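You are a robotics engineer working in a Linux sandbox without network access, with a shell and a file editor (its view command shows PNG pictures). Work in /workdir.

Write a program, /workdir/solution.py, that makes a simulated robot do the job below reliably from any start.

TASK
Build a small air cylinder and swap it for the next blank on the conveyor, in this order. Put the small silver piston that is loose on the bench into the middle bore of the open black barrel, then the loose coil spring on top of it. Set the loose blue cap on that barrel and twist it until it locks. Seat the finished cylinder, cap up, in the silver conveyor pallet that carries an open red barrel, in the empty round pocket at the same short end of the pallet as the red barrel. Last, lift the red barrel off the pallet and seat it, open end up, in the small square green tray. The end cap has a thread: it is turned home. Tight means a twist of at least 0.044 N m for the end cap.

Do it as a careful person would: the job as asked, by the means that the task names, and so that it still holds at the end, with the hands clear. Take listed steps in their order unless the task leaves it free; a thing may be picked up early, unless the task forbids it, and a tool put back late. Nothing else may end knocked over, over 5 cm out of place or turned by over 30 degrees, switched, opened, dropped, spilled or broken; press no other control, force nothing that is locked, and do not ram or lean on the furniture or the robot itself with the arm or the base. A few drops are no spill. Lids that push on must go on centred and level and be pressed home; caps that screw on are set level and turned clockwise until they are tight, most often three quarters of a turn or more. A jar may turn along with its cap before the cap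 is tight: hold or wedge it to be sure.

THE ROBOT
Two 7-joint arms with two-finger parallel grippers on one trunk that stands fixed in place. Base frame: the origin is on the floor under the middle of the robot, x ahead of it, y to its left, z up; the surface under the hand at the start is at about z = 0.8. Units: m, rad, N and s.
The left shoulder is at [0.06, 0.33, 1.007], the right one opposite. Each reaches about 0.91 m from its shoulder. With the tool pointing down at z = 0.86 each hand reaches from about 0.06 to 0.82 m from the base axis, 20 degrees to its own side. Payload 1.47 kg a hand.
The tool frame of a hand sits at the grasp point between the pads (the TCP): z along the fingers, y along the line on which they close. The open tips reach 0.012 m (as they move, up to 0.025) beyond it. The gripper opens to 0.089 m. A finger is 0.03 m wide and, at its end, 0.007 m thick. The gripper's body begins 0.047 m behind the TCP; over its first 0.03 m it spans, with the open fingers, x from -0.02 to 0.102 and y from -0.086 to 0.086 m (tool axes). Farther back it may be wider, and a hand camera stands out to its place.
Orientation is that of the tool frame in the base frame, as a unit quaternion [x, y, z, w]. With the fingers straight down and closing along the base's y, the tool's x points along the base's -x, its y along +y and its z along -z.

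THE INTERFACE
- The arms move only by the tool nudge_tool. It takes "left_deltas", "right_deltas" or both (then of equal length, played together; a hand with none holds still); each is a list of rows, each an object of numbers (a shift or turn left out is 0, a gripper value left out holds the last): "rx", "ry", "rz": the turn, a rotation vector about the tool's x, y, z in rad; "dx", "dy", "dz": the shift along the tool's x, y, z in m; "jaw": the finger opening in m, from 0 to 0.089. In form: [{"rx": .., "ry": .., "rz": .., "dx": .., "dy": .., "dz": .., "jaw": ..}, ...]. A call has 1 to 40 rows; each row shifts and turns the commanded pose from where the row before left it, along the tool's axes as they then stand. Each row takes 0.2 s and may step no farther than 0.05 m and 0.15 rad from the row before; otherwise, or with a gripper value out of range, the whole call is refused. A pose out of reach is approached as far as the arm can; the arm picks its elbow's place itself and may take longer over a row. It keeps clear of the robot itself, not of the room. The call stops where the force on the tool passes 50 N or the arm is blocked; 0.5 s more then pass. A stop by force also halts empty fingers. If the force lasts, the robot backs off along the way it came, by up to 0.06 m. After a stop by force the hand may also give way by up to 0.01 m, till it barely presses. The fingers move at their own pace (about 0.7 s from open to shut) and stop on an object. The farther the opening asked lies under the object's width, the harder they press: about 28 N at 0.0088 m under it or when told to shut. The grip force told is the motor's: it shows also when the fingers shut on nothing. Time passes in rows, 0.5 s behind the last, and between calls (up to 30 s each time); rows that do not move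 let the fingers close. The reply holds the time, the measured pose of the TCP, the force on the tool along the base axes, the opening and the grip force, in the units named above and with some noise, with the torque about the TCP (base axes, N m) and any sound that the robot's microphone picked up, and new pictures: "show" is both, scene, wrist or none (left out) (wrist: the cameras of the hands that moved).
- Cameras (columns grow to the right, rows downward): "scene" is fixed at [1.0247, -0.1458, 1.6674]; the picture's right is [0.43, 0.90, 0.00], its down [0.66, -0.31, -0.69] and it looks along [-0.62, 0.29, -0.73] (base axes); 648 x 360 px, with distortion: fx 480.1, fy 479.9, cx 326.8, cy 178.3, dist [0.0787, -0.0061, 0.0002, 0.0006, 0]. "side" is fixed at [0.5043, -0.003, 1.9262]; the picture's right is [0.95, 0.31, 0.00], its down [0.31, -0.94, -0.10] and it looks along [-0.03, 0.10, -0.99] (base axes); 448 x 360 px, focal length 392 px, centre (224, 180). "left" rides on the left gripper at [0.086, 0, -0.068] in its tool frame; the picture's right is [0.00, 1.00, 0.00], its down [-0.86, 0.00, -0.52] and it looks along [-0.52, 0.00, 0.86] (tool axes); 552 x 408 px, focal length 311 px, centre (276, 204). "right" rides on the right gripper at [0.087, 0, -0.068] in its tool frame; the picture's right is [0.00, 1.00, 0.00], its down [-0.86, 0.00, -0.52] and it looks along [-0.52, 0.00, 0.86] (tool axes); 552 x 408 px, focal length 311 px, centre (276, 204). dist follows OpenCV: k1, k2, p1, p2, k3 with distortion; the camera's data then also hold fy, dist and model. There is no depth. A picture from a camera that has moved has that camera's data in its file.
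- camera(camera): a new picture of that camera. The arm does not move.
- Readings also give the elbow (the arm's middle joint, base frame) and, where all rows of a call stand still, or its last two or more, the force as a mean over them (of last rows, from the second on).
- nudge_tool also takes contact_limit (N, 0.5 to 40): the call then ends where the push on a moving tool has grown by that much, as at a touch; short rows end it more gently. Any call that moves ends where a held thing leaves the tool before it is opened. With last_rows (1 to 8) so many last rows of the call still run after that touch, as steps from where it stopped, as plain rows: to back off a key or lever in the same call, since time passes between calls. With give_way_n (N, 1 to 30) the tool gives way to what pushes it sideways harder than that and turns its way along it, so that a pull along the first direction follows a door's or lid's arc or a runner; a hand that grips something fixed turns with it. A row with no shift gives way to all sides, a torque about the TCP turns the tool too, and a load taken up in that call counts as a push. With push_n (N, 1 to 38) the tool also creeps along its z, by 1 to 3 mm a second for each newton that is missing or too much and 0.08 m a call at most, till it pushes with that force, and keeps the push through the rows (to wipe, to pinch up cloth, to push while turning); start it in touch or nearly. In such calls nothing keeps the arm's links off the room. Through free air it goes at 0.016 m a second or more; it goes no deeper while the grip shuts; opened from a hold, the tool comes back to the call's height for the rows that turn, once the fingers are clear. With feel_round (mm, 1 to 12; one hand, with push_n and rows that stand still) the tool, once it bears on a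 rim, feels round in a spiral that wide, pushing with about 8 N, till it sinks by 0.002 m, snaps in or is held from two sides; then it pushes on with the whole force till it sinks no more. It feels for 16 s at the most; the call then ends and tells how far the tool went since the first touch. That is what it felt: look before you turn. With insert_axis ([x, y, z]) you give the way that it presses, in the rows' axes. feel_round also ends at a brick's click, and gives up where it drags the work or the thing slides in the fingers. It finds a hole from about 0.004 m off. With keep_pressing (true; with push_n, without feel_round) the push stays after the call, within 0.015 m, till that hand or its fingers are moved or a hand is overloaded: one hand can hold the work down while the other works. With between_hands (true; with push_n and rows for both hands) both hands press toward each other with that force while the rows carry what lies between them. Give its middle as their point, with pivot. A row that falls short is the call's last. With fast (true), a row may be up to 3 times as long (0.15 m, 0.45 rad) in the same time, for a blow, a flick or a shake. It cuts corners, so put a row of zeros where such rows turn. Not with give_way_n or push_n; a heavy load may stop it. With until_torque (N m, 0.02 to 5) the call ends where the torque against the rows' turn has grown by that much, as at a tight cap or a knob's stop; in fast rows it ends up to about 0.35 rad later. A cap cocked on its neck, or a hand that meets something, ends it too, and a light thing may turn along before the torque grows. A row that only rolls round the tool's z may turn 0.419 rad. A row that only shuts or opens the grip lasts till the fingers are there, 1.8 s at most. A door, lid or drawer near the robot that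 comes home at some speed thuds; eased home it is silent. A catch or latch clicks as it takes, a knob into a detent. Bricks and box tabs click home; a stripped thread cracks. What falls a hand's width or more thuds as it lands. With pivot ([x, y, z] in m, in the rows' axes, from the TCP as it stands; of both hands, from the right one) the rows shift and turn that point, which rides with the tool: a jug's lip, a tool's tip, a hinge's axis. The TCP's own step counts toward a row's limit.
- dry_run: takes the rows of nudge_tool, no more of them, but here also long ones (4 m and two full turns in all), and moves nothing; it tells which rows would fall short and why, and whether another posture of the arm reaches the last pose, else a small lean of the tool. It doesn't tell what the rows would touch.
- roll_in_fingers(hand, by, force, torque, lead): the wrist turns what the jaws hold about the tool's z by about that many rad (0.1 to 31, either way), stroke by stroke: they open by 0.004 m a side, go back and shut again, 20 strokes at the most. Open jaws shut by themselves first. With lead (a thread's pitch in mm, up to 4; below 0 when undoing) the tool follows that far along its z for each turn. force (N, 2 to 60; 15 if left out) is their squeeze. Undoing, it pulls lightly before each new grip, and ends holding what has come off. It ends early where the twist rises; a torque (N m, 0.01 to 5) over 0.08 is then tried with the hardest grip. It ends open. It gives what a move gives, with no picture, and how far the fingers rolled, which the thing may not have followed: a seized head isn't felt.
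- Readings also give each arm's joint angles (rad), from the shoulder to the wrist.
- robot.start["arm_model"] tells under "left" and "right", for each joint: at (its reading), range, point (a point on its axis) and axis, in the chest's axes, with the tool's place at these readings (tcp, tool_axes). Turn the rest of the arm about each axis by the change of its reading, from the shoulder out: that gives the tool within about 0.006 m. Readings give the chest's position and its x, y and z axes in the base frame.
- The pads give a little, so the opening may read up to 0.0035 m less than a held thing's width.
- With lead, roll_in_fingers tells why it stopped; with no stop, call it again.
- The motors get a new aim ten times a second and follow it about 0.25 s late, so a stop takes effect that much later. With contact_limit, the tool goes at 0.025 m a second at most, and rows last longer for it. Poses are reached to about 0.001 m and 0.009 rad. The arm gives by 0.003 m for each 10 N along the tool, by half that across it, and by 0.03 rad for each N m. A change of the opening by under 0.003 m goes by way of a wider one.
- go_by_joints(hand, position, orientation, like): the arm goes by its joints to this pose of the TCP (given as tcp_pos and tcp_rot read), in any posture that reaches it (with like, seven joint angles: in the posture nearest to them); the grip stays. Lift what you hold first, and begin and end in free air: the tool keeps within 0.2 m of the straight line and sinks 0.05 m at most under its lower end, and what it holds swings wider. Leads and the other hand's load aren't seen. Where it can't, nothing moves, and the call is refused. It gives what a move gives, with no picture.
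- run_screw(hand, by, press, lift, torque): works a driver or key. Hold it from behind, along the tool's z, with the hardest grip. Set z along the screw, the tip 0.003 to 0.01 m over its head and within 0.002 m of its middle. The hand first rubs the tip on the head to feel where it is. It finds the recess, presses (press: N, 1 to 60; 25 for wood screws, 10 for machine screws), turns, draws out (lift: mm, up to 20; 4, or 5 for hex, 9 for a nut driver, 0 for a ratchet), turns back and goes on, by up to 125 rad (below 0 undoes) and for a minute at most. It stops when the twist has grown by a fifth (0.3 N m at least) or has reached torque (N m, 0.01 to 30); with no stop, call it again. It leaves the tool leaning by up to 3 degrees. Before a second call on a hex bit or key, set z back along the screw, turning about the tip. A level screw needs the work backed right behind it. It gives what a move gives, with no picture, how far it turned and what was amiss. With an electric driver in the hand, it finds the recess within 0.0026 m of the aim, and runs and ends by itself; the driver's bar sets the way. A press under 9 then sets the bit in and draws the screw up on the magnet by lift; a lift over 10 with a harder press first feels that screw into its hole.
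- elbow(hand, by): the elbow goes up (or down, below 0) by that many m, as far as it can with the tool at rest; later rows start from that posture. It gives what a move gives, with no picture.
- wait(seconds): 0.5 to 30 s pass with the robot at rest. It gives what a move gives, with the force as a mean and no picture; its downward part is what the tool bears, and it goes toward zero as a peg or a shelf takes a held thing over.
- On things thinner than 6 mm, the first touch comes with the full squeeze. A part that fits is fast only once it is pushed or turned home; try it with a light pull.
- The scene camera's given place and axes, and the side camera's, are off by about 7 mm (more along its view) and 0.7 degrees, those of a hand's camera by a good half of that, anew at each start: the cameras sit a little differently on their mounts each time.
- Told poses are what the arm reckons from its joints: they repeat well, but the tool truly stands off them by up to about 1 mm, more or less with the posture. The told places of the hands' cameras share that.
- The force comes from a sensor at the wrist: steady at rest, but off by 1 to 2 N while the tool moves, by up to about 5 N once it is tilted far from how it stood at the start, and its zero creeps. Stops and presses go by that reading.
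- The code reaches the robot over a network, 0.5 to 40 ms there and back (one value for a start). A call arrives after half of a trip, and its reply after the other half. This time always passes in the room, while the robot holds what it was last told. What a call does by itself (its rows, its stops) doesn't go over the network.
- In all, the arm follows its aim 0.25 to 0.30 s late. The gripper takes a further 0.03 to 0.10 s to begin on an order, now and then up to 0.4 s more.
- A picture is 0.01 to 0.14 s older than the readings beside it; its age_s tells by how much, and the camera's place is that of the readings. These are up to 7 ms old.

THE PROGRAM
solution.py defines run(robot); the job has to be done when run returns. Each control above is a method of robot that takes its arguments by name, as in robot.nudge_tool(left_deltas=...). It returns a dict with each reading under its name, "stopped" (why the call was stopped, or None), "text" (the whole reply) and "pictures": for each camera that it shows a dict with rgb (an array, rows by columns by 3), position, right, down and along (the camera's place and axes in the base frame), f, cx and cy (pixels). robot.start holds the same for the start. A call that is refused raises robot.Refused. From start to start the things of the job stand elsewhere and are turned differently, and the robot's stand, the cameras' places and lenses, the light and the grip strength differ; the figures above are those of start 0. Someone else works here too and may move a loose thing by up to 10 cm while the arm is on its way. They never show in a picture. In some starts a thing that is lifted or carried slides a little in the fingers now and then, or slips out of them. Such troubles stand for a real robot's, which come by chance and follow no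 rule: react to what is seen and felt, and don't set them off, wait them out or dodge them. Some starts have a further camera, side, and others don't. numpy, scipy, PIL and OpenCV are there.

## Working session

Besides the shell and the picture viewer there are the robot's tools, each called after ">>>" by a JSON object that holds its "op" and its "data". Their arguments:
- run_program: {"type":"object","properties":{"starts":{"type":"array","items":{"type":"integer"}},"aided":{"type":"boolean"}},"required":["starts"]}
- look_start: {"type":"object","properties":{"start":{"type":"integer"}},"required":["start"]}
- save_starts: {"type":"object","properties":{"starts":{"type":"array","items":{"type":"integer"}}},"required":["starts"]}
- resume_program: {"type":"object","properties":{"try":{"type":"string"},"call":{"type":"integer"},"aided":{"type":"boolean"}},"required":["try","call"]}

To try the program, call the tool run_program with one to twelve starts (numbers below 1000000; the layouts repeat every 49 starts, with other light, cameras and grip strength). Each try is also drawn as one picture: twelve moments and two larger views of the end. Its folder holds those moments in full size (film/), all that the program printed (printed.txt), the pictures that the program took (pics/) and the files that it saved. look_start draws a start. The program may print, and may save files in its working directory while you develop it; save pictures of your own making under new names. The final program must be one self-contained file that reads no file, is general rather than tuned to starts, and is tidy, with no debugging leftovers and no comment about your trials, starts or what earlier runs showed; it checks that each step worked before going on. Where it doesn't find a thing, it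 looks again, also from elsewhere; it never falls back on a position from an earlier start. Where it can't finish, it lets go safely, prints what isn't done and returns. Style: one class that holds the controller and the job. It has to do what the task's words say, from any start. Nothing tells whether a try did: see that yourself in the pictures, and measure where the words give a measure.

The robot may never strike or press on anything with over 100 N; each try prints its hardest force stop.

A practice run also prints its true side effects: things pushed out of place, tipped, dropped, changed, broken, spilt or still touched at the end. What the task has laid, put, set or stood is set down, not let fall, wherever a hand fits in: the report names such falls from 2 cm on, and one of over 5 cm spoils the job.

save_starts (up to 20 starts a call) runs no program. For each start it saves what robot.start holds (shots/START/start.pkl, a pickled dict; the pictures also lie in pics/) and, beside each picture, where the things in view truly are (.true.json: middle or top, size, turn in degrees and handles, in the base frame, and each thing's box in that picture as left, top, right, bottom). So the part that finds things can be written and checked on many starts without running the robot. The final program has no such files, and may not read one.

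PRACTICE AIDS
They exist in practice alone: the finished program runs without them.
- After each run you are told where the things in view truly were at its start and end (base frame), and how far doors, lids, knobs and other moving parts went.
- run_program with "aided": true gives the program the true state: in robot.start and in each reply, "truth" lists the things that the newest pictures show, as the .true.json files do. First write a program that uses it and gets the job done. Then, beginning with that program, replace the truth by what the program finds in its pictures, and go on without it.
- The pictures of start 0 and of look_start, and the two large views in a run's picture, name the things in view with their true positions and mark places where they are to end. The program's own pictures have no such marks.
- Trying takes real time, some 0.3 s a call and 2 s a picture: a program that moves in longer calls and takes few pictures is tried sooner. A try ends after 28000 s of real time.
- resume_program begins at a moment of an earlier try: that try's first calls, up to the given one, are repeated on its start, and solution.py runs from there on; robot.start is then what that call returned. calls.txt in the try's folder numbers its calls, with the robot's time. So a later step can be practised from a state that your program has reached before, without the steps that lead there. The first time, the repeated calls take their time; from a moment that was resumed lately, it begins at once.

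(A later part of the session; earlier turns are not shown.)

View /workdir/runs/034_start39/film.png

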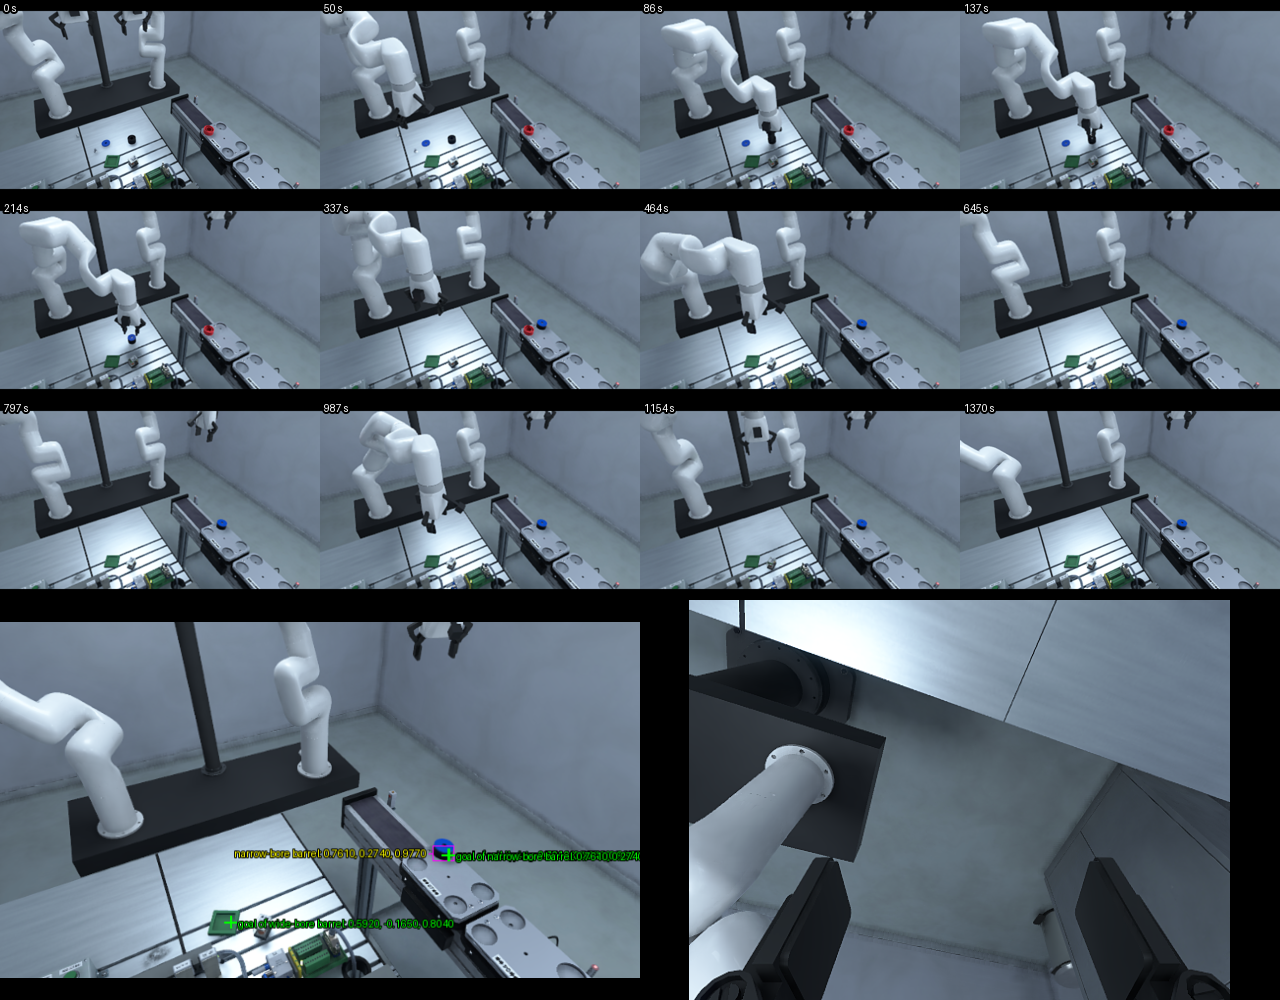

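```bash
cd /workdir; ls; wc -l dev/main.py; sed -n 1,380p dev/main.py
```

```text
dev
pics
runs
shots
solution.py
start0
1025 dev/main.py
"""Builds an air cylinder on the bench and swaps it for the blank on the conveyor pallet."""
from contextlib import suppress
from types import SimpleNamespace

import cv2
import numpy as np
from scipy.optimize import least_squares
from scipy.spatial.transform import Rotation

UP = np.array([0.0, 0.0, 1.0])
LEVEL = np.array([1.0, 1.0, 0.0])
BENCH = 0.8
AHEAD = np.array([0.45, 0.0, BENCH])
SIDE = {'left': 1, 'right': -1}
STILL = {'dx': 0.0}
OPEN = 0.089
TIPS_TOGETHER = 0.022
CAMERA = np.array([0.087, 0.0, -0.068])
ATTEMPTS = 14
SPIRAL = np.array([np.sqrt(k) * np.exp(2.4j * k) for k in (*range(20), 0)])


def part(name, **facts):
    """A thing's sizes in m, measured up from its base. A coloured thing is known by its silhouette from `foot`
    to `height`, a silver one by `rings` of (radius, height). It may stand at `levels` over the bench. From afar
    it scores at `least` so much, from near about `usual`. It is gripped `depth` under its top, and carried with
    some `slack` for sliding in the fingers. In the barrel it is known by the ring that it `shows`. Toppled, it
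    `lies` with its middle so high and its axis so far over."""
    plain = dict(colour=None, rings=None, square=False, foot=0.0, levels=(0.0,), least=0.36, usual=1.0, slack=0.0)
    return SimpleNamespace(**{**plain, 'name': name, **facts})


PISTON = part('piston', width=0.008, height=0.022, depth=0.015, least=0.15, usual=0.39, shows=(0.0025, 0.0245),
              rings=[(0.0079, 0.001), (0.0079, 0.004), (0.004, 0.022), (0.0015, 0.0225)], lies=(0.0062, 1.785))
SPRING = part('spring', width=0.0153, height=0.016, depth=0.009, least=0.15, usual=0.46, shows=(0.0071, 0.023),
              rings=[(0.0078, 0.002), (0.0078, 0.014)], lies=(0.0077, np.pi / 2))
BARREL = part('black barrel', colour='black', width=0.04, height=0.025)
CAP = part('cap', colour='blue', width=0.04, foot=0.005, height=0.008, depth=0.006)
CYLINDER = part('cylinder', colour='blue', width=0.04, foot=0.026, height=0.029, depth=0.02, slack=0.012,
                levels=(0.0, 0.145, 0.185))
BLANK = part('red barrel', colour='red', width=0.04, foot=0.006, height=0.025, depth=0.0165, slack=0.012, least=0.2,
             levels=(0.145, 0.185, 0.0))
TRAY = part('tray', colour='green', width=0.06, height=0.01, square=True)
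POCKET = part('pocket', rings=[(0.021, 0.007)], height=0.007)
SILVER = (PISTON, SPRING)


# Geometry

def turn(vector):
    return Rotation.from_rotvec(vector).as_matrix()


def angle_between(a, b):
    return Rotation.from_matrix(a.T @ b).magnitude()


def flat_distance(a, b):
    return float(np.hypot(a[0] - b[0], a[1] - b[1]))


def shoulder(hand):
    return np.array([0.06, 0.33 * SIDE[hand], 1.007])


def tip_reach(jaw):
    """How far the fingertips reach beyond the TCP at this opening."""
    return np.sqrt(0.055 ** 2 - (jaw / 2 - 0.009) ** 2) - 0.030


def tips_on(place, axes, jaw):
    """Where the TCP is when the fingertips are over a place, with their lowest corners level with it."""
    sine = axes[2, 0]
    return place - axes @ [-0.02 * sine, 0, tip_reach(jaw)] + (0.015 - 0.02 * abs(sine)) * abs(sine) * UP


def arm_reach(z, tilt):
    """How far from its shoulder an arm can hold the TCP at this height, with the tool tilted outward."""
    wrist = z + 0.247 * np.cos(tilt) - 0.076 * np.sin(tilt) - 1.007
    return np.sqrt(0.635 ** 2 - wrist ** 2) + 0.247 * np.sin(tilt) + 0.076 * np.cos(tilt)


# Pictures

def as_view(picture, mount):
    rgb = picture['rgb'].astype(np.float32)
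    axes = np.column_stack([picture['right'], picture['down'], picture['along']])
    view = SimpleNamespace(rgb=rgb, shade=cv2.GaussianBlur(np.log(rgb.mean(2) + 20), (0, 0), 0.6),
                           f=picture['f'], centre=np.array([picture['cx'], picture['cy']]) - 0.5,
                           told_origin=np.array(picture['position'], float),
                           told_axes=Rotation.from_matrix(axes).as_matrix())
    return mounted(view, mount)


def mounted(view, mount):
    """The view with its camera shifted and turned on its mount."""
    view.origin = view.told_origin + view.told_axes @ mount[:3]
    view.axes = view.told_axes @ turn(mount[3:6])
    return view


def project(view, points):
    local = (points - view.origin) @ view.axes
    return view.centre + view.f * local[..., :2] / local[..., 2:]


def sample(image, pixels):
    """The picture's values at a grid of pixels; NaN outside of it."""
    return cv2.remap(image, pixels.astype(np.float32), None, cv2.INTER_CUBIC, borderValue=np.nan)


def from_above(view, image, centre, half, cell):
    """The picture laid on the level plane through `centre`; columns run along x, rows along y."""
    n = int(round(half / cell))
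    plane = np.column_stack([[cell, 0, 0], [0, cell, 0], centre - [n * cell, n * cell, 0] - view.origin])
    lens = np.array([[view.f, 0, view.centre[0]], [0, view.f, view.centre[1]], [0, 0, 1]])
    return cv2.warpPerspective(image, lens @ view.axes.T @ plane, (2 * n + 1,) * 2,
                               flags=cv2.INTER_LINEAR | cv2.WARP_INVERSE_MAP, borderValue=np.nan)


def channel(view, colour):
    """A grey picture in which things of this colour are bright."""
    r, g, b = np.moveaxis(view.rgb, 2, 0)
    return {'black': -r, 'blue': b - 1.3 * r, 'red': r - g, 'green': g - (r + b) / 2}[colour]


def tinted(view, colour):
    """1 where the picture has this colour, 0 elsewhere."""
    r, g, b = np.moveaxis(cv2.GaussianBlur(view.rgb, (0, 0), 1.0) + 6, 2, 0)
    return {'black': np.maximum(g, b) < 0.33 * np.percentile(g, 85), 'blue': (b > 1.7 * r) & (b > 1.3 * g),
            'red': r > 1.5 * np.maximum(g, b), 'green': g > 1.15 * np.maximum(r, b)}[colour].astype(np.float32)


def painted(view):
    return np.max([tinted(view, colour) for colour in ('black', 'blue', 'red', 'green')], 0)


def detail(view):
    """Near 1 where the picture has fine detail; near 0 on plain faces and along straight seams."""
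    corners = np.abs(cv2.cornerMinEigenVal(view.shade, 5))
    return corners / (corners + 0.022 ** 2 + 6 * np.percentile(corners, 15))


def slopes(flat):
    return np.nan_to_num(cv2.Sobel(flat, -1, 1, 0) + 1j * cv2.Sobel(flat, -1, 0, 1)) / 8


def edge_field(view, centre, half, cell):
    """The edges on the level plane through `centre`, as complex numbers up to 1 that hold twice their direction."""
    slope = slopes(from_above(view, view.shade, centre, half, cell))
    return slope ** 2 / (np.abs(slope) ** 2 + (0.03 * cell * view.f / np.linalg.norm(view.origin - centre)) ** 2)


def ring_mean(flat, inner, outer, cell, unseen=0.0):
    """For each cell, the mean over a ring round it."""
    n = int(outer / cell) + 1
    radius = np.hypot(*np.mgrid[-n:n + 1, -n:n + 1]) * cell
    kernel = ((radius >= inner) & (radius <= outer)).astype(np.float32)
    return cv2.filter2D(np.nan_to_num(flat, nan=unseen), -1, kernel / kernel.sum())


def peaks(score, centre, cell, count=1, apart=0.02):
    """The best cells of a score laid round `centre`, as (place, score)."""
    score, found = np.array(score, np.float32), []
    for _ in range(count):
        row, column = np.unravel_index(score.argmax(), score.shape)
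        found.append((centre + np.array([column - len(score) // 2, row - len(score) // 2, 0]) * cell, score.max()))
        cv2.circle(score, (int(column), int(row)), int(apart / cell), -1, -1)
    return found


def ring_scores(view, rings, centre, half, cell):
    """For each place round `centre`, how well the picture's edges follow these (radius, height) rings."""
    pixel = np.linalg.norm(view.origin - centre) / view.f
    scores = []
    for radius, height in rings:
        n = int(np.ceil((radius + 2 * pixel) / cell))
        edge = edge_field(view, centre + height * UP, (round(half / cell) + n) * cell, cell)
        y, x = np.mgrid[-n:n + 1, -n:n + 1] * cell
        weight = np.exp(-0.5 * ((np.hypot(x, y) - radius) / (0.6 * pixel)) ** 2)
        kernel = weight / weight.sum() * np.exp(2j * np.arctan2(y, x))
        score = cv2.filter2D(edge.real, -1, kernel.real) + cv2.filter2D(edge.imag, -1, kernel.imag)
        scores.append(score[n:-n, n:-n])
    return np.mean(scores, 0)


def patch_scores(view, thing, centre, half, cell):
    """For each place round `centre`, how much it looks like a lone patch of the thing's colour and size."""
    radius, n = thing.width / 2, int(1.1 * thing.width / cell) + 1
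    flat = from_above(view, tinted(view, thing.colour), centre + (thing.foot + thing.height) / 2 * UP,
                      (round(half / cell) + n) * cell, cell)
    score = ring_mean(flat, 0.35 * radius, radius, cell) - ring_mean(flat, 1.3 * radius, 2.2 * radius, cell, 0.3)
    return score[n:-n, n:-n]


def outline(view, thing, place):
    """Points on an upright thing's silhouette, from its base, with tangents and outward normals."""
    radius, eye = thing.width / 2, view.origin - place
    angle, along = np.linspace(0, 2 * np.pi, 72, endpoint=False), np.zeros(72)
    if thing.square:
        slope = slopes(from_above(view, channel(view, thing.colour), place, 0.8 * thing.width, 0.001))
        yaw = np.angle(np.sum(slope ** 4 / (np.abs(slope) ** 2 + 1))) / 4
        angle, along = yaw + np.repeat(np.arange(4), 18) * np.pi / 2, np.tile(np.linspace(-0.85, 0.85, 18), 4) * radius
    outward = np.column_stack([np.cos(angle), np.sin(angle), 0 * angle])
    tangent = np.cross(UP, outward)
    heights = np.where(outward @ eye > radius, thing.foot, thing.height)
    points = radius * outward + along[:, None] * tangent + heights[:, None] * UP
    distance = np.hypot(*eye[:2])
    if distance > 1.2 * radius and thing.height - thing.foot > 0.015:
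        angle = np.arctan2(eye[1], eye[0]) + np.repeat([-1, 1], 6) * np.arccos(radius / distance)
        sides = np.column_stack([np.cos(angle), np.sin(angle), 0 * angle])
        heights = np.tile(np.linspace(thing.foot, thing.height, 8)[1:-1], 2)
        points = np.vstack([points, radius * sides + heights[:, None] * UP])
        outward, tangent = np.vstack([outward, sides]), np.vstack([tangent, np.tile(UP, (12, 1))])
    return points, tangent, outward


def find_edges(view, thing, place, reach):
    """The silhouette's points and, for each, the strongest edge within `reach` pixels of where it should show."""
    points, tangent, outward = outline(view, thing, place)
    pixels = project(view, place + points)
    normal = (project(view, place + points + 1e-4 * tangent) - pixels) @ [[0, -1], [1, 0]]
    normal *= np.sign(np.sum((project(view, place + points + 1e-4 * outward) - pixels) * normal, 1))[:, None]
    normal /= np.linalg.norm(normal, axis=1, keepdims=True) + 1e-12
    steps = np.arange(-reach - 1, reach + 1.01, 0.125)
    profile = sample(channel(view, thing.colour), pixels[:, None] + steps[:, None] * normal[:, None])
    drop = np.nan_to_num(profile[:, :-16] - profile[:, 16:])
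    found = pixels + steps[8:-8][drop.argmax(1), None] * normal
    clear = drop.max(1) > max(8.0, 0.25 * np.percentile(drop.max(1), 75))
    return SimpleNamespace(view=view, points=points[clear], pixels=found[clear], normal=normal[clear], count=len(clear))


def edge_misses(edges, place, bias):
    return np.concatenate([np.sum((e.pixels - project(e.view, place + e.points)) * e.normal, 1) - bias for e in edges])


def fit_outline(views, thing, guess, half, free_height):
    """Fits a thing's place to its silhouettes; also tells the share of the outline that agrees."""
    place, bias, share = np.array(guess, float), 0.0, 0.0
    stiffness = [0.02, 1e3] if free_height else [1e3, 2]
    for reach in (max(3.0, min(half, 0.005) * views[0].f / np.linalg.norm(views[0].origin - place)), 3, 2):
        edges = [find_edges(v, thing, place, reach) for v in views]
        if sum(len(e.points) for e in edges) < 12:
            return place, 0.0

        def misses(x):
            return np.r_[edge_misses(edges, place + x[:3] / 1000, x[3]), x[2:] * stiffness]
        result = least_squares(misses, [0, 0, 0, bias], loss='cauchy', f_scale=reach / 4)
        place, bias = place + result.x[:3] / 1000, result.x[3]
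        share = np.sum(np.abs(result.fun[:-2]) < 1.0) / sum(e.count for e in edges)
    return (place if free_height else np.r_[place[:2], guess[2]]), float(share)


def fit_rings(views, rings, guess, half):
    cell = max(half / 100, np.linalg.norm(views[0].origin - guess) / views[0].f / 4)
    return peaks(np.mean([ring_scores(view, rings, guess, half, cell) for view in views], 0), guess, cell)[0]


def fit(views, thing, guess, half, free_height=False):
    """A thing's place within about `half` of a guess, and how well it fits there, from 0 to 1."""
    if thing.rings:
        return fit_rings(views, thing.rings, guess, half)
    starts = [guess]
    if half > 0.005:
        starts.append(peaks(sum(patch_scores(view, thing, guess, half, 0.001) for view in views), guess, 0.001)[0][0])
        starts.append(fit_rings(views, [(thing.width / 2, thing.height)], guess, half)[0])
    return max((fit_outline(views, thing, start, half, free_height) for start in starts), key=lambda item: item[1])


def fit_mount(views, thing, guess):
    """Fits the camera's offset on its mount together with the place of a round thing seen in all views."""
    places, x = [fit([view], thing, guess, 0.02, True)[0] for view in views], np.zeros(9)
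    for reach in (4, 3, 2):
        edges = [find_edges(view, thing, place, reach) for view, place in zip(views, places)]

        def misses(y):
            for view in views:
                mounted(view, y[:6] / 1000)
            return np.r_[edge_misses(edges, guess + np.r_[y[6:8], 0] / 1000, y[8]), y[:6] / [2, 2, 2, 3.5, 3.5, 3.5]]
        result = least_squares(misses, x, loss='cauchy', f_scale=reach ** 2 / 8)
        x = result.x
        places = [guess + np.r_[x[6:8], 0] / 1000] * len(views)
    return x[:6] / 1000, places[0], float(np.sum(np.abs(result.fun[:-6]) < 1.2) / sum(e.count for e in edges))


def contours(thing, eye):
    """The curves that a silver part shows to an eye, in the part's own axes and from its middle."""
    share = np.linspace(-0.5, 0.5, 60)
    angle = np.arctan2(eye[1], eye[0]) + np.pi * share * (2 if thing is SPRING else 1)
    ring = np.column_stack([np.cos(angle), np.sin(angle), 0 * angle])
    if thing is SPRING:
        return np.array([0.0072 * ring + height * UP for height in np.linspace(-0.007, 0.007, 8)])
    rims = [radius * ring + height * UP for radius, height in ((0.0079, -0.011), (0.0079, -0.007), (0.004, 0.011))]
    return np.array(rims + [0.004 * ring[end] + (0.003 + 0.015 * share[:, None]) * UP for end in (0, -1)])


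def stencil(curves, eye, n, cell):
    """The edges that curves cast from an eye onto the level plane through their origin. An edge that runs on
    straight beyond them counts against them."""
    flat = (curves - (curves - eye) * curves[..., 2:] / (curves[..., 2:] - eye[2])) @ [1, 1j, 0] / cell
    along, drawn = np.gradient(flat, axis=1), np.zeros((2 * n + 1,) * 2, np.complex64)
    for beyond, weight in ((0.0, -1.0), (-0.018, 0.5), (0.018, 0.5)):
        at = flat + along / np.abs(along) * beyond / cell + (n + 0.5) * (1 + 1j)
        np.add.at(drawn, (at.imag.astype(int), at.real.astype(int)), weight * along ** 2 / np.abs(along))
    return np.dstack([drawn.real, drawn.imag]) / np.float32(np.abs(along).sum())


def fit_toppled(views, thing, guess, half):
    """Fits a silver part that lies on its side; tells its place, how well it fits and where its top points."""
    cell, n, centre, fits = 0.0005, 72, guess + thing.lies[0] * UP, []
    fields = [edge_field(view, centre, half + n * cell, cell) for view in views]
    fields = [cv2.GaussianBlur(np.dstack([f.real, f.imag]).astype(np.float32), (0, 0), 0.8) for f in fields]
    for heading in np.radians(np.arange(0, 360, 5)):
        axes, scores = turn(heading * UP) @ turn([0, thing.lies[1], 0]), []
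        for view, field in zip(views, fields):
            eye = view.origin - centre
            scores.append(cv2.matchTemplate(field, stencil(contours(thing, eye @ axes) @ axes.T, eye, n, cell),
                                            cv2.TM_CCORR))
        fits.append((*peaks(np.mean(scores, 0), guess, cell)[0], axes[:, 2]))
    return max(fits, key=lambda item: item[1])


def relief(views, place):
    """How much of a place's surroundings shows bright edges that lie off the bench, as those of fixtures do."""
    half, cell, n = 0.08, 0.001, 80
    edges, stray = [], 1.0
    for view in views:
        shade, parts = (from_above(view, image, place, half, cell) for image in (view.shade, painted(view)))
        edges.append(np.float32(np.abs(slopes(shade)) > 0.04))
        bright = cv2.dilate(np.nan_to_num(shade), np.ones((9, 9))) > np.nanmedian(shade[60:-60, 60:-60]) - 0.35
        stray = stray * bright * (1 - cv2.dilate(np.nan_to_num(parts, nan=1), np.ones((7, 7))))
    shared = np.min([cv2.dilate(edge, np.ones((5, 5))) for edge in edges], 0)
    return float(ring_mean(stray * np.max(edges, 0) * (1 - shared), 0.025, half, cell)[n, n])


def speck_scores(view, busy, centre, half, cell):
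    """For each place round `centre`, how much it looks like a small, round, shiny thing on the bright bench."""
    shade = from_above(view, view.shade, centre, half, cell)
    bright = (shade > cv2.dilate(cv2.blur(np.nan_to_num(shade), (11, 11)), np.ones((47, 47))) - 0.5).astype(np.float32)
    coloured = from_above(view, painted(view), centre, half, cell)
    rings = np.max([ring_scores(view, kind.rings, centre, half, cell) / kind.usual for kind in SILVER], 0)
    return (rings * ring_mean(busy, 0, 0.008, cell) * (1 - ring_mean(busy, 0.015, 0.022, cell, 0.3))
            * ring_mean(bright, 0.012, 0.03, cell) * (1 - ring_mean(coloured, 0, 0.016, cell, 1.0)) ** 2)


def spot(view, thing):
    """The places where a view from high up seems to show the thing."""
    found, cell, half = [], 0.001 if thing in SILVER else 0.0015, 0.42
    for level in thing.levels:
        centre = (view.origin + 0.3 * view.axes[:, 2]) * LEVEL + (BENCH + level) * UP
        busy = from_above(view, detail(view), centre + 0.008 * UP, half, cell)
        scores = (speck_scores(view, busy, centre, half, cell) if thing in SILVER
                  else patch_scores(view, thing, centre, half, cell))
        inner = max(0.85 * thing.width, 0.025)
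        scores *= 1 - ring_mean(busy, inner, inner + 0.025, cell, 0.3)
        for place, score in peaks(scores, centre, cell, 5 if thing in SILVER else 3, max(thing.width, 0.02)):
            if thing.colour and score > thing.least:
                place, match = fit([view], thing, place, 0.005, level > 0)
                score *= match
            if score > thing.least and abs(place[2] - centre[2]) < 0.03:
                found.append(SimpleNamespace(place=place, score=score, view=view))
    return found


def obstacles(view, centre, half, cell):
    """For each place round `centre`, how much seems to stand there; 1 where the view does not reach."""
    busy, dark = (from_above(view, image, centre, half, cell) for image in (detail(view), tinted(view, 'black')))
    dark = cv2.morphologyEx(np.nan_to_num(dark), cv2.MORPH_OPEN, np.ones((round(0.012 / cell),) * 2))
    return ring_mean(np.maximum(busy, dark), 0, 0.01, cell, 1.0)


def clutter(view, place, width, axes):
    """How much stands where the fingers would come down on a thing of this width."""
    cell, n = 0.002, 40
    across = axes[:, 1] * (width / 2 + 0.016)
    fingers = np.array([[side * across + x * np.cross(axes[:, 1], UP) for x in (-0.01, 0, 0.01)] for side in (-1, 1)])
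    return float(sample(obstacles(view, place + 0.02 * UP, n * cell, cell), n + fingers[..., :2] / cell).mean())


def crowding(view, start, end):
```

```bash
cd /workdir; sed -n 380,720p dev/main.py
```

```text
def crowding(view, start, end):
    """The most that seems to stand in the way of a hand that skims the bench from one thing to another."""
    cell, n, middle = 0.002, 130, (start + end) / 2
    lane = np.zeros((2 * n + 1,) * 2, np.uint8)
    ends = [tuple(int(v) for v in n + (place - middle)[:2] / cell) for place in (start, end)]
    cv2.line(lane, *ends, 1, int(0.07 / cell))
    for point in ends:
        cv2.circle(lane, point, int(0.038 / cell), 0, -1)
    return float(np.max(lane * obstacles(view, middle + 0.012 * UP, n * cell, cell)))


def glint(view, place, radius, height):
    """The usual brightness along a level ring, which may be a little wider or narrower than told."""
    angle = np.linspace(0, 2 * np.pi, 40, endpoint=False)
    ring = np.column_stack([np.cos(angle), np.sin(angle), 0 * angle])
    points = place + height * UP + ring * (radius + np.array([-0.0008, 0, 0.0008]))[:, None, None]
    return float(np.median(sample(view.shade, project(view, points)).max(0)))


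class CylinderJob:
    """Drives the two arms through the job, looking before and after each step."""

    def __init__(self, robot):
        self.robot = robot
        self.reading = dict(robot.start)
        self.hand, self.tilt, self.strained = None, 0.0, False
        self.goal = {hand: self.pose(hand) for hand in SIDE}
        self.held, self.depot, self.offered = None, None, None
        self.mount, self.view, self.overviews = {}, None, []
        self.places, self.last_seen, self.last_held, self.strikes = {}, {}, {}, []
        self.loose, self.attempt = list(SILVER), 0
        for hand in SIDE:
            self.keep(as_view(robot.start['pictures'][hand], np.zeros(6)), 150)

    # Moving

    def pose(self, hand=None):
        hand = hand or self.hand
        return (np.array(self.reading[hand + '_tcp_pos'], float),
                Rotation.from_quat(self.reading[hand + '_tcp_rot']).as_matrix())

    def bearing(self, place):
        x, y, _ = place - shoulder(self.hand)
        return np.arctan2(y, x)

    def facing(self, place, swing, tilt=0.0):
        """Fingers-down tool axes with the camera `swing` degrees round from the shoulder's side of a place."""
        heading = self.bearing(place) + SIDE[self.hand] * np.radians(swing)
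        return turn(heading * UP) @ turn([0, tilt, 0]) @ np.diag([-1.0, 1.0, -1.0])

    def stance(self, place, swing=0, lean=0.0):
        """The tool axes for work at a place; a tilted tool points away from the shoulder."""
        return self.facing(place, (180 if self.tilt else 70) + swing, self.tilt + lean)

    def heading(self, place, axes, wrist=0.0):
        """The heading of tool axes, unwrapped to lie near the one that this angle of the last joint gives."""
        near = self.bearing(place) + np.pi + SIDE[self.hand] * wrist
        return near + (np.arctan2(-axes[0, 1], axes[1, 1]) - near + np.pi) % (2 * np.pi) - np.pi

    def in_reach(self, place, axes):
        """The nearest place at the same height where the arm can hold these axes."""
        out = (place - shoulder(self.hand)) * LEVEL
        distance = np.linalg.norm(out)
        return place + out * (np.clip(distance, 0.2, arm_reach(place[2], np.arcsin(axes[2, 0]))) / distance - 1)

    def nudge(self, rows, **options):
        """Plays rows; tells whether they were stopped early."""
        reply = self.robot.nudge_tool(**{self.hand + '_deltas': rows}, **options)
        self.reading.update(reply)
        self.strained = 'out of reach' in reply['text']
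        if reply['stopped'] or self.strained or 'push_n' in options:
            self.goal[self.hand] = self.pose()
        if self.held and self.reading[self.hand + '_opening'] < self.held.thing.width - 0.004:
            name, self.held = self.held.thing.name, None
            self.last_seen[name] = self.last_held[name] = self.pose()[0]
            raise RuntimeError(f'the {name} slipped out of the fingers')
        if self.strained:
            raise RuntimeError('a pose is out of reach')
        return bool(reply['stopped'])

    def move(self, place, axes=None, jaw=None, step=0.045, rest=0, **options):
        """Moves the TCP along a straight line; tells whether it was stopped on the way."""
        start, first = self.goal[self.hand]
        wrist = self.reading[self.hand + '_joint angles'][6]
        swing = 0.0 if axes is None else self.heading(place, axes) - self.heading(start, first, wrist)
        axes = first if axes is None else axes
        lean = Rotation.from_matrix(first.T @ turn(-swing * UP) @ axes).as_rotvec()
        count = int(max(np.linalg.norm(place - start) / step, (abs(swing) + np.linalg.norm(lean)) / 0.14)) + 1
        path = [turn(swing * s * UP) @ first @ turn(lean * s) for s in np.linspace(0, 1, count + 1)]
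        rows = []
        for before, after in zip(path, path[1:]):
            values = np.r_[before.T @ (place - start) / count, Rotation.from_matrix(before.T @ after).as_rotvec()]
            rows.append(dict(zip(('dx', 'dy', 'dz', 'rx', 'ry', 'rz'), values.tolist())))
        if jaw is not None:
            rows[0]['jaw'] = float(jaw)
        rows += [STILL] * rest
        self.goal[self.hand] = (np.array(place, float), axes)
        return any(self.nudge(rows[i:i + 40], **options) for i in range(0, len(rows), 40))

    def sweep(self, place, axes=None, jaw=None, **options):
        """Moves through what should be free air."""
        if self.move(place, axes, jaw, **options):
            raise RuntimeError('the hand was stopped on its way')

    def go(self, place, axes=None, jaw=None):
        """Moves through free air and comes to rest; takes up any offset that a touch left in the commanded pose."""
        for _ in range(2):
            self.sweep(place, axes, jaw, rest=2)
            (at, now), axes = self.pose(), self.goal[self.hand][1]
            if np.linalg.norm(at - place) < 0.0014 and angle_between(now, axes) < 0.012:
                return
            self.goal[self.hand] = (at, now)

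    def lift(self, distance):
        self.sweep(self.goal[self.hand][0] + distance * UP, step=0.012)

    def lower(self, distance, force, step=0.001):
        """Goes straight down till something is touched; tells whether it was."""
        return self.move(self.goal[self.hand][0] - distance * UP, step=step, contact_limit=force)

    def hang(self):
        """How far the fingertips, or what they hold, may hang under the TCP."""
        return max(0.025, self.held.thing.slack - (self.goal[self.hand][1] @ self.held.point)[2] if self.held else 0.0)

    def travel(self, place, axes, jaw=None):
        """Goes to a pose over whatever lies between: the parts on the bench, or the conveyor."""
        start, first = self.goal[self.hand]
        clear = BENCH + self.hang() + (0.22 if max(start[2], place[2]) > BENCH + 0.18 else 0.048)
        if start[2] < clear - 0.002:
            self.sweep(self.in_reach(np.r_[start[:2], clear], first))
        if place[2] < clear - 0.002:
            self.sweep(self.in_reach(np.r_[place[:2], clear], axes), axes, jaw)
        self.go(place, axes, jaw)

    def set_jaw(self, jaw):
        self.nudge([{'jaw': float(jaw)}] + [STILL] * 3)

    def park(self):
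        """Takes the hand up and out to its own side."""
        place = shoulder(self.hand) + [0.27, 0.23 * SIDE[self.hand], 0.2]
        self.travel(place, self.facing(place, 120), OPEN)

    def unwind(self):
        """Takes an arm that ran out of reach up and, by its joints, back to the posture that it started in."""
        (at, axes), first = self.pose(), self.robot.start
        with suppress(RuntimeError):
            self.sweep(self.in_reach(np.r_[at[:2], max(at[2], BENCH + 0.3)], axes))
        if self.pose()[0][2] > BENCH + 0.25:
            with suppress(self.robot.Refused):
                self.reading.update(self.robot.go_by_joints(
                    hand=self.hand, position=first[self.hand + '_tcp_pos'], orientation=first[self.hand + '_tcp_rot'],
                    like=first[self.hand + '_joint angles']))
            self.goal[self.hand] = self.pose()

    def use(self, hand):
        """Makes this the working hand, with the other one parked."""
        if hand != self.hand:
            self.hand = 'left' if hand == 'right' else 'right'
            self.park()
            self.hand = hand

    def use_hand_for(self, mark, *others, tilts=(0.0,)):
        """Takes the hand that reaches all these things, with the least tilt of the tool that lets it, and
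        calibrates its camera on the first of them."""
        places = [self.find(thing) for thing in (mark, *others)]
        for tilt in tilts:
            spare = {hand: min(arm_reach(p[2] + 0.1, tilt) - flat_distance(p, shoulder(hand)) for p in places)
                     for hand in SIDE}
            hand = self.hand if spare[self.hand] > 0.08 else max(SIDE, key=spare.get)
            if spare[hand] > 0.02:
                self.use(hand)
                self.tilt = tilt
                return self.calibrate(mark)
        for thing in (mark, *others):
            self.miss(thing)
        raise RuntimeError('no hand reaches that far')

    # Looking

    def look(self):
        picture = self.robot.camera(camera=self.hand)['pictures'][self.hand]
        self.view = as_view(picture, self.mount.get(self.hand, np.zeros(6)))
        return self.view

    def look_at(self, place, axes, height, slant=None, aside=0.0):
        """Takes a picture with the TCP `height` over a place, or shifted so that the line of sight has this slant."""
        station = place + height * UP + aside * axes[:, 1]
        if slant is not None:
            ahead, camera = np.cross(axes[:, 1], UP), axes @ CAMERA
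            slant = max(slant - np.arcsin(axes[2, 0]), -0.15)
            station -= ahead * (ahead @ camera + (height + camera[2]) * np.tan(slant))
        self.travel(self.in_reach(station, axes), axes, OPEN)
        return self.look()

    def keep(self, view, swing):
        view.swing, view.time = swing, self.reading['time_s']
        self.overviews.append(view)
        return view

    def overview(self, place, swing):
        """Takes and keeps a picture of a place's surroundings from a safe height, or from as near as the arm gets."""
        ease = {hand: abs(flat_distance(place, shoulder(hand)) - 0.44) for hand in SIDE}
        if ease.get(self.hand, 1.0) > 0.2:
            self.use(min(SIDE, key=ease.get))
        try:
            self.look_at(place, self.facing(place, swing), min(0.27, BENCH + 0.38 - place[2]), slant=0.4)
        except RuntimeError:
            self.look()
            self.recover()
        return self.keep(self.view, swing)

    def is_open(self, lead):
        """Tells whether a lead is in the work space, is no other thing's place and hasn't proved empty."""
        taken = [place for name, place in self.places.items() if name not in (POCKET.name, TRAY.name)]
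        empty = [time for place, time in self.strikes if flat_distance(lead.place, place) < 0.015]
        reach = 0.85 if lead.place[2] > BENCH else 0.68
        return (lead.place[0] > 0.2 and min(flat_distance(lead.place, shoulder(hand)) for hand in SIDE) < reach
                and all(flat_distance(lead.place, place) > 0.015 for place in taken)
                and len(empty) < 2 and all(time < lead.view.time for time in empty))

    def search(self, thing):
        """Finds a place on which two views from high up agree. A thing that went astray is first sought where
        it was last, any other in the pictures at hand; then comes a look all round."""
        middle = self.last_held.get(thing.name, self.places.get(BARREL.name, AHEAD))
        near = 0.15 if thing.name in self.last_held else 0.3
        grid = sorted((np.array([x, y, BENCH + thing.levels[0]]) for x in (0.35, 0.55) for y in (-0.3, 0.0, 0.25, 0.5)),
                      key=lambda place: flat_distance(place, middle))
        lookouts = [(place, swing) for swing in (60, 150) for place in grid]
        views = self.overviews[:2] + self.overviews[2:][-4:]
        if thing.name in self.last_seen:
            lookouts[:0] = [(np.r_[self.last_seen[thing.name][:2], BENCH], swing) for swing in (60, 150)]
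            views = []
        leads = [lead for view in views for lead in spot(view, thing)]
        for lookout in lookouts:
            for _ in range(3):
                lead = max(filter(self.is_open, leads), default=None,
                           key=lambda item: item.score / (1 + (flat_distance(item.place, middle) / near) ** 2))
                if not lead:
                    break
                fresh = spot(self.overview(lead.place, 210 - lead.view.swing), thing)
                for other in sorted(fresh, key=lambda item: -item.score):
                    if np.linalg.norm(other.place - lead.place) < (0.06 if lead.place[2] > BENCH else 0.018):
                        return other.place
                self.strikes.append((lead.place, self.reading['time_s']))
                leads += fresh
            leads += spot(self.overview(*lookout), thing)
        self.strikes = []
        raise RuntimeError(f'the {thing.name} is nowhere to be seen')

    def search_pocket(self):
        """Finds the empty pocket next to the red barrel: those at the pallet's other end are twice as far off."""
        blank = self.locate(BLANK)
        for swing in (0, 30, 90 if not self.tilt else -30):
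            view = self.look_at(blank, self.stance(blank, swing), 0.16, slant=0.44)
            for place, score in peaks(ring_scores(view, POCKET.rings, blank, 0.09, 0.0004), blank, 0.0004, 4):
                if score > 0.4 and 0.045 < flat_distance(place, blank) < 0.09:
                    return place
        raise RuntimeError('there is no empty pocket beside the red barrel')

    def find(self, thing):
        """Roughly where a thing's base is."""
        if thing.name not in self.places:
            self.places[thing.name] = self.search_pocket() if thing is POCKET else self.search(thing)
        return self.places[thing.name]

    def miss(self, thing):
        """Gives up a thing's place; returns the trouble to raise."""
        self.last_seen[thing.name] = self.places.pop(thing.name)
        self.strikes.append((self.last_seen[thing.name], self.reading['time_s']))
        return RuntimeError(f'the {thing.name} is not where it was seen')

    def calibrate(self, thing):
        """Finds how this hand's camera sits on its mount, from views all round a thing on the bench."""
        if self.hand in self.mount:
            return
        place = self.find(thing)
        poses = [(50, 0.175, None, -0.04), (50, 0.09, None, 0.0), (110, 0.10, 0.25, 0.0),
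                 (170, 0.09, None, 0.0), (170, 0.175, 0.25, 0.04)]
        views = [self.look_at(place, self.facing(place, swing), *pose) for swing, *pose in poses]
        mount, place, share = fit_mount(views, thing, place)
        if share < 0.72:
            raise self.miss(thing)
        self.mount[self.hand], self.places[thing.name] = mount, place

    def examine(self, thing, place):
        """Takes a close look at a place; tells just where the thing stands there, if it does. The height of a
        thing that stands above the bench is felt."""
        raised = bool(thing.colour and place[2] > BENCH + 0.002)
        views = [self.look_at(place, self.stance(place), 0.1 if thing is TRAY else 0.08, 0.25)]
        found, score = fit(views, thing, place, 0.012, raised)
        if score < 0.52:
            return None
        if raised:
            rise = self.touch(found + thing.height * UP, self.stance(place), jaw=0.03, above=0.014)
            self.lift(0.01)
            return fit(views, thing, found + rise * UP, 0.003)[0] if rise > -np.inf else None
        return found

    def identify(self, thing, place):
        """Like `examine`, for the silver parts: these look like each other and like bolts, and they may have
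        toppled. The hand only goes down where the bench is bare."""
        if relief([self.look_at(place, self.stance(place, swing), 0.24, slant=0.4) for swing in (0, 90)],
                  np.r_[place[:2], BENCH]) > 0.06:
            return None
        views = [self.look_at(place, self.stance(place, swing), 0.08, slant)
                 for swing, slant in ((80, None), (0, None), (0, 0.25))]
        kind, found, score = max(((kind, *fit(views, kind, place, 0.012)) for kind in self.loose),
                                 key=lambda item: item[2] / item[0].usual)
        if score < 0.8 * kind.usual:
            middle, lying, top = fit_toppled(views, thing, place, 0.012)
            if lying > 0.38 * max(score / kind.usual, 0.45):
                self.stand_up(thing, middle, top)
                raise RuntimeError(f'the {thing.name} had toppled')
        if score < 0.55 * kind.usual:
            return None
        if kind is not thing:
            del self.places[thing.name]
            self.places[kind.name] = found
            raise RuntimeError(f'that is the {kind.name}, not the {thing.name}')
        return found

    def locate(self, thing):
        """Just where a thing's base is. A place that a close look does not bear out is given up."""
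        place = self.find(thing)
        try:
            found = (self.identify if thing in SILVER else self.examine)(thing, place)
        except RuntimeError:
            if self.places.get(thing.name) is place:
                self.miss(thing)
            raise
        if found is None:
            raise self.miss(thing)
        self.places[thing.name] = found
        return found

    def roomiest(self, place, width, swings):
        """Of these swings, the first that keeps the fingers clear of whatever the last picture shows near a place."""
        costs = [clutter(self.view, place, width, self.stance(place, swing)) for swing in swings]
        return next(swing for swing, cost in zip(swings, costs) if cost < min(costs) + 0.03)

    def way_is_free(self, start, end):
```

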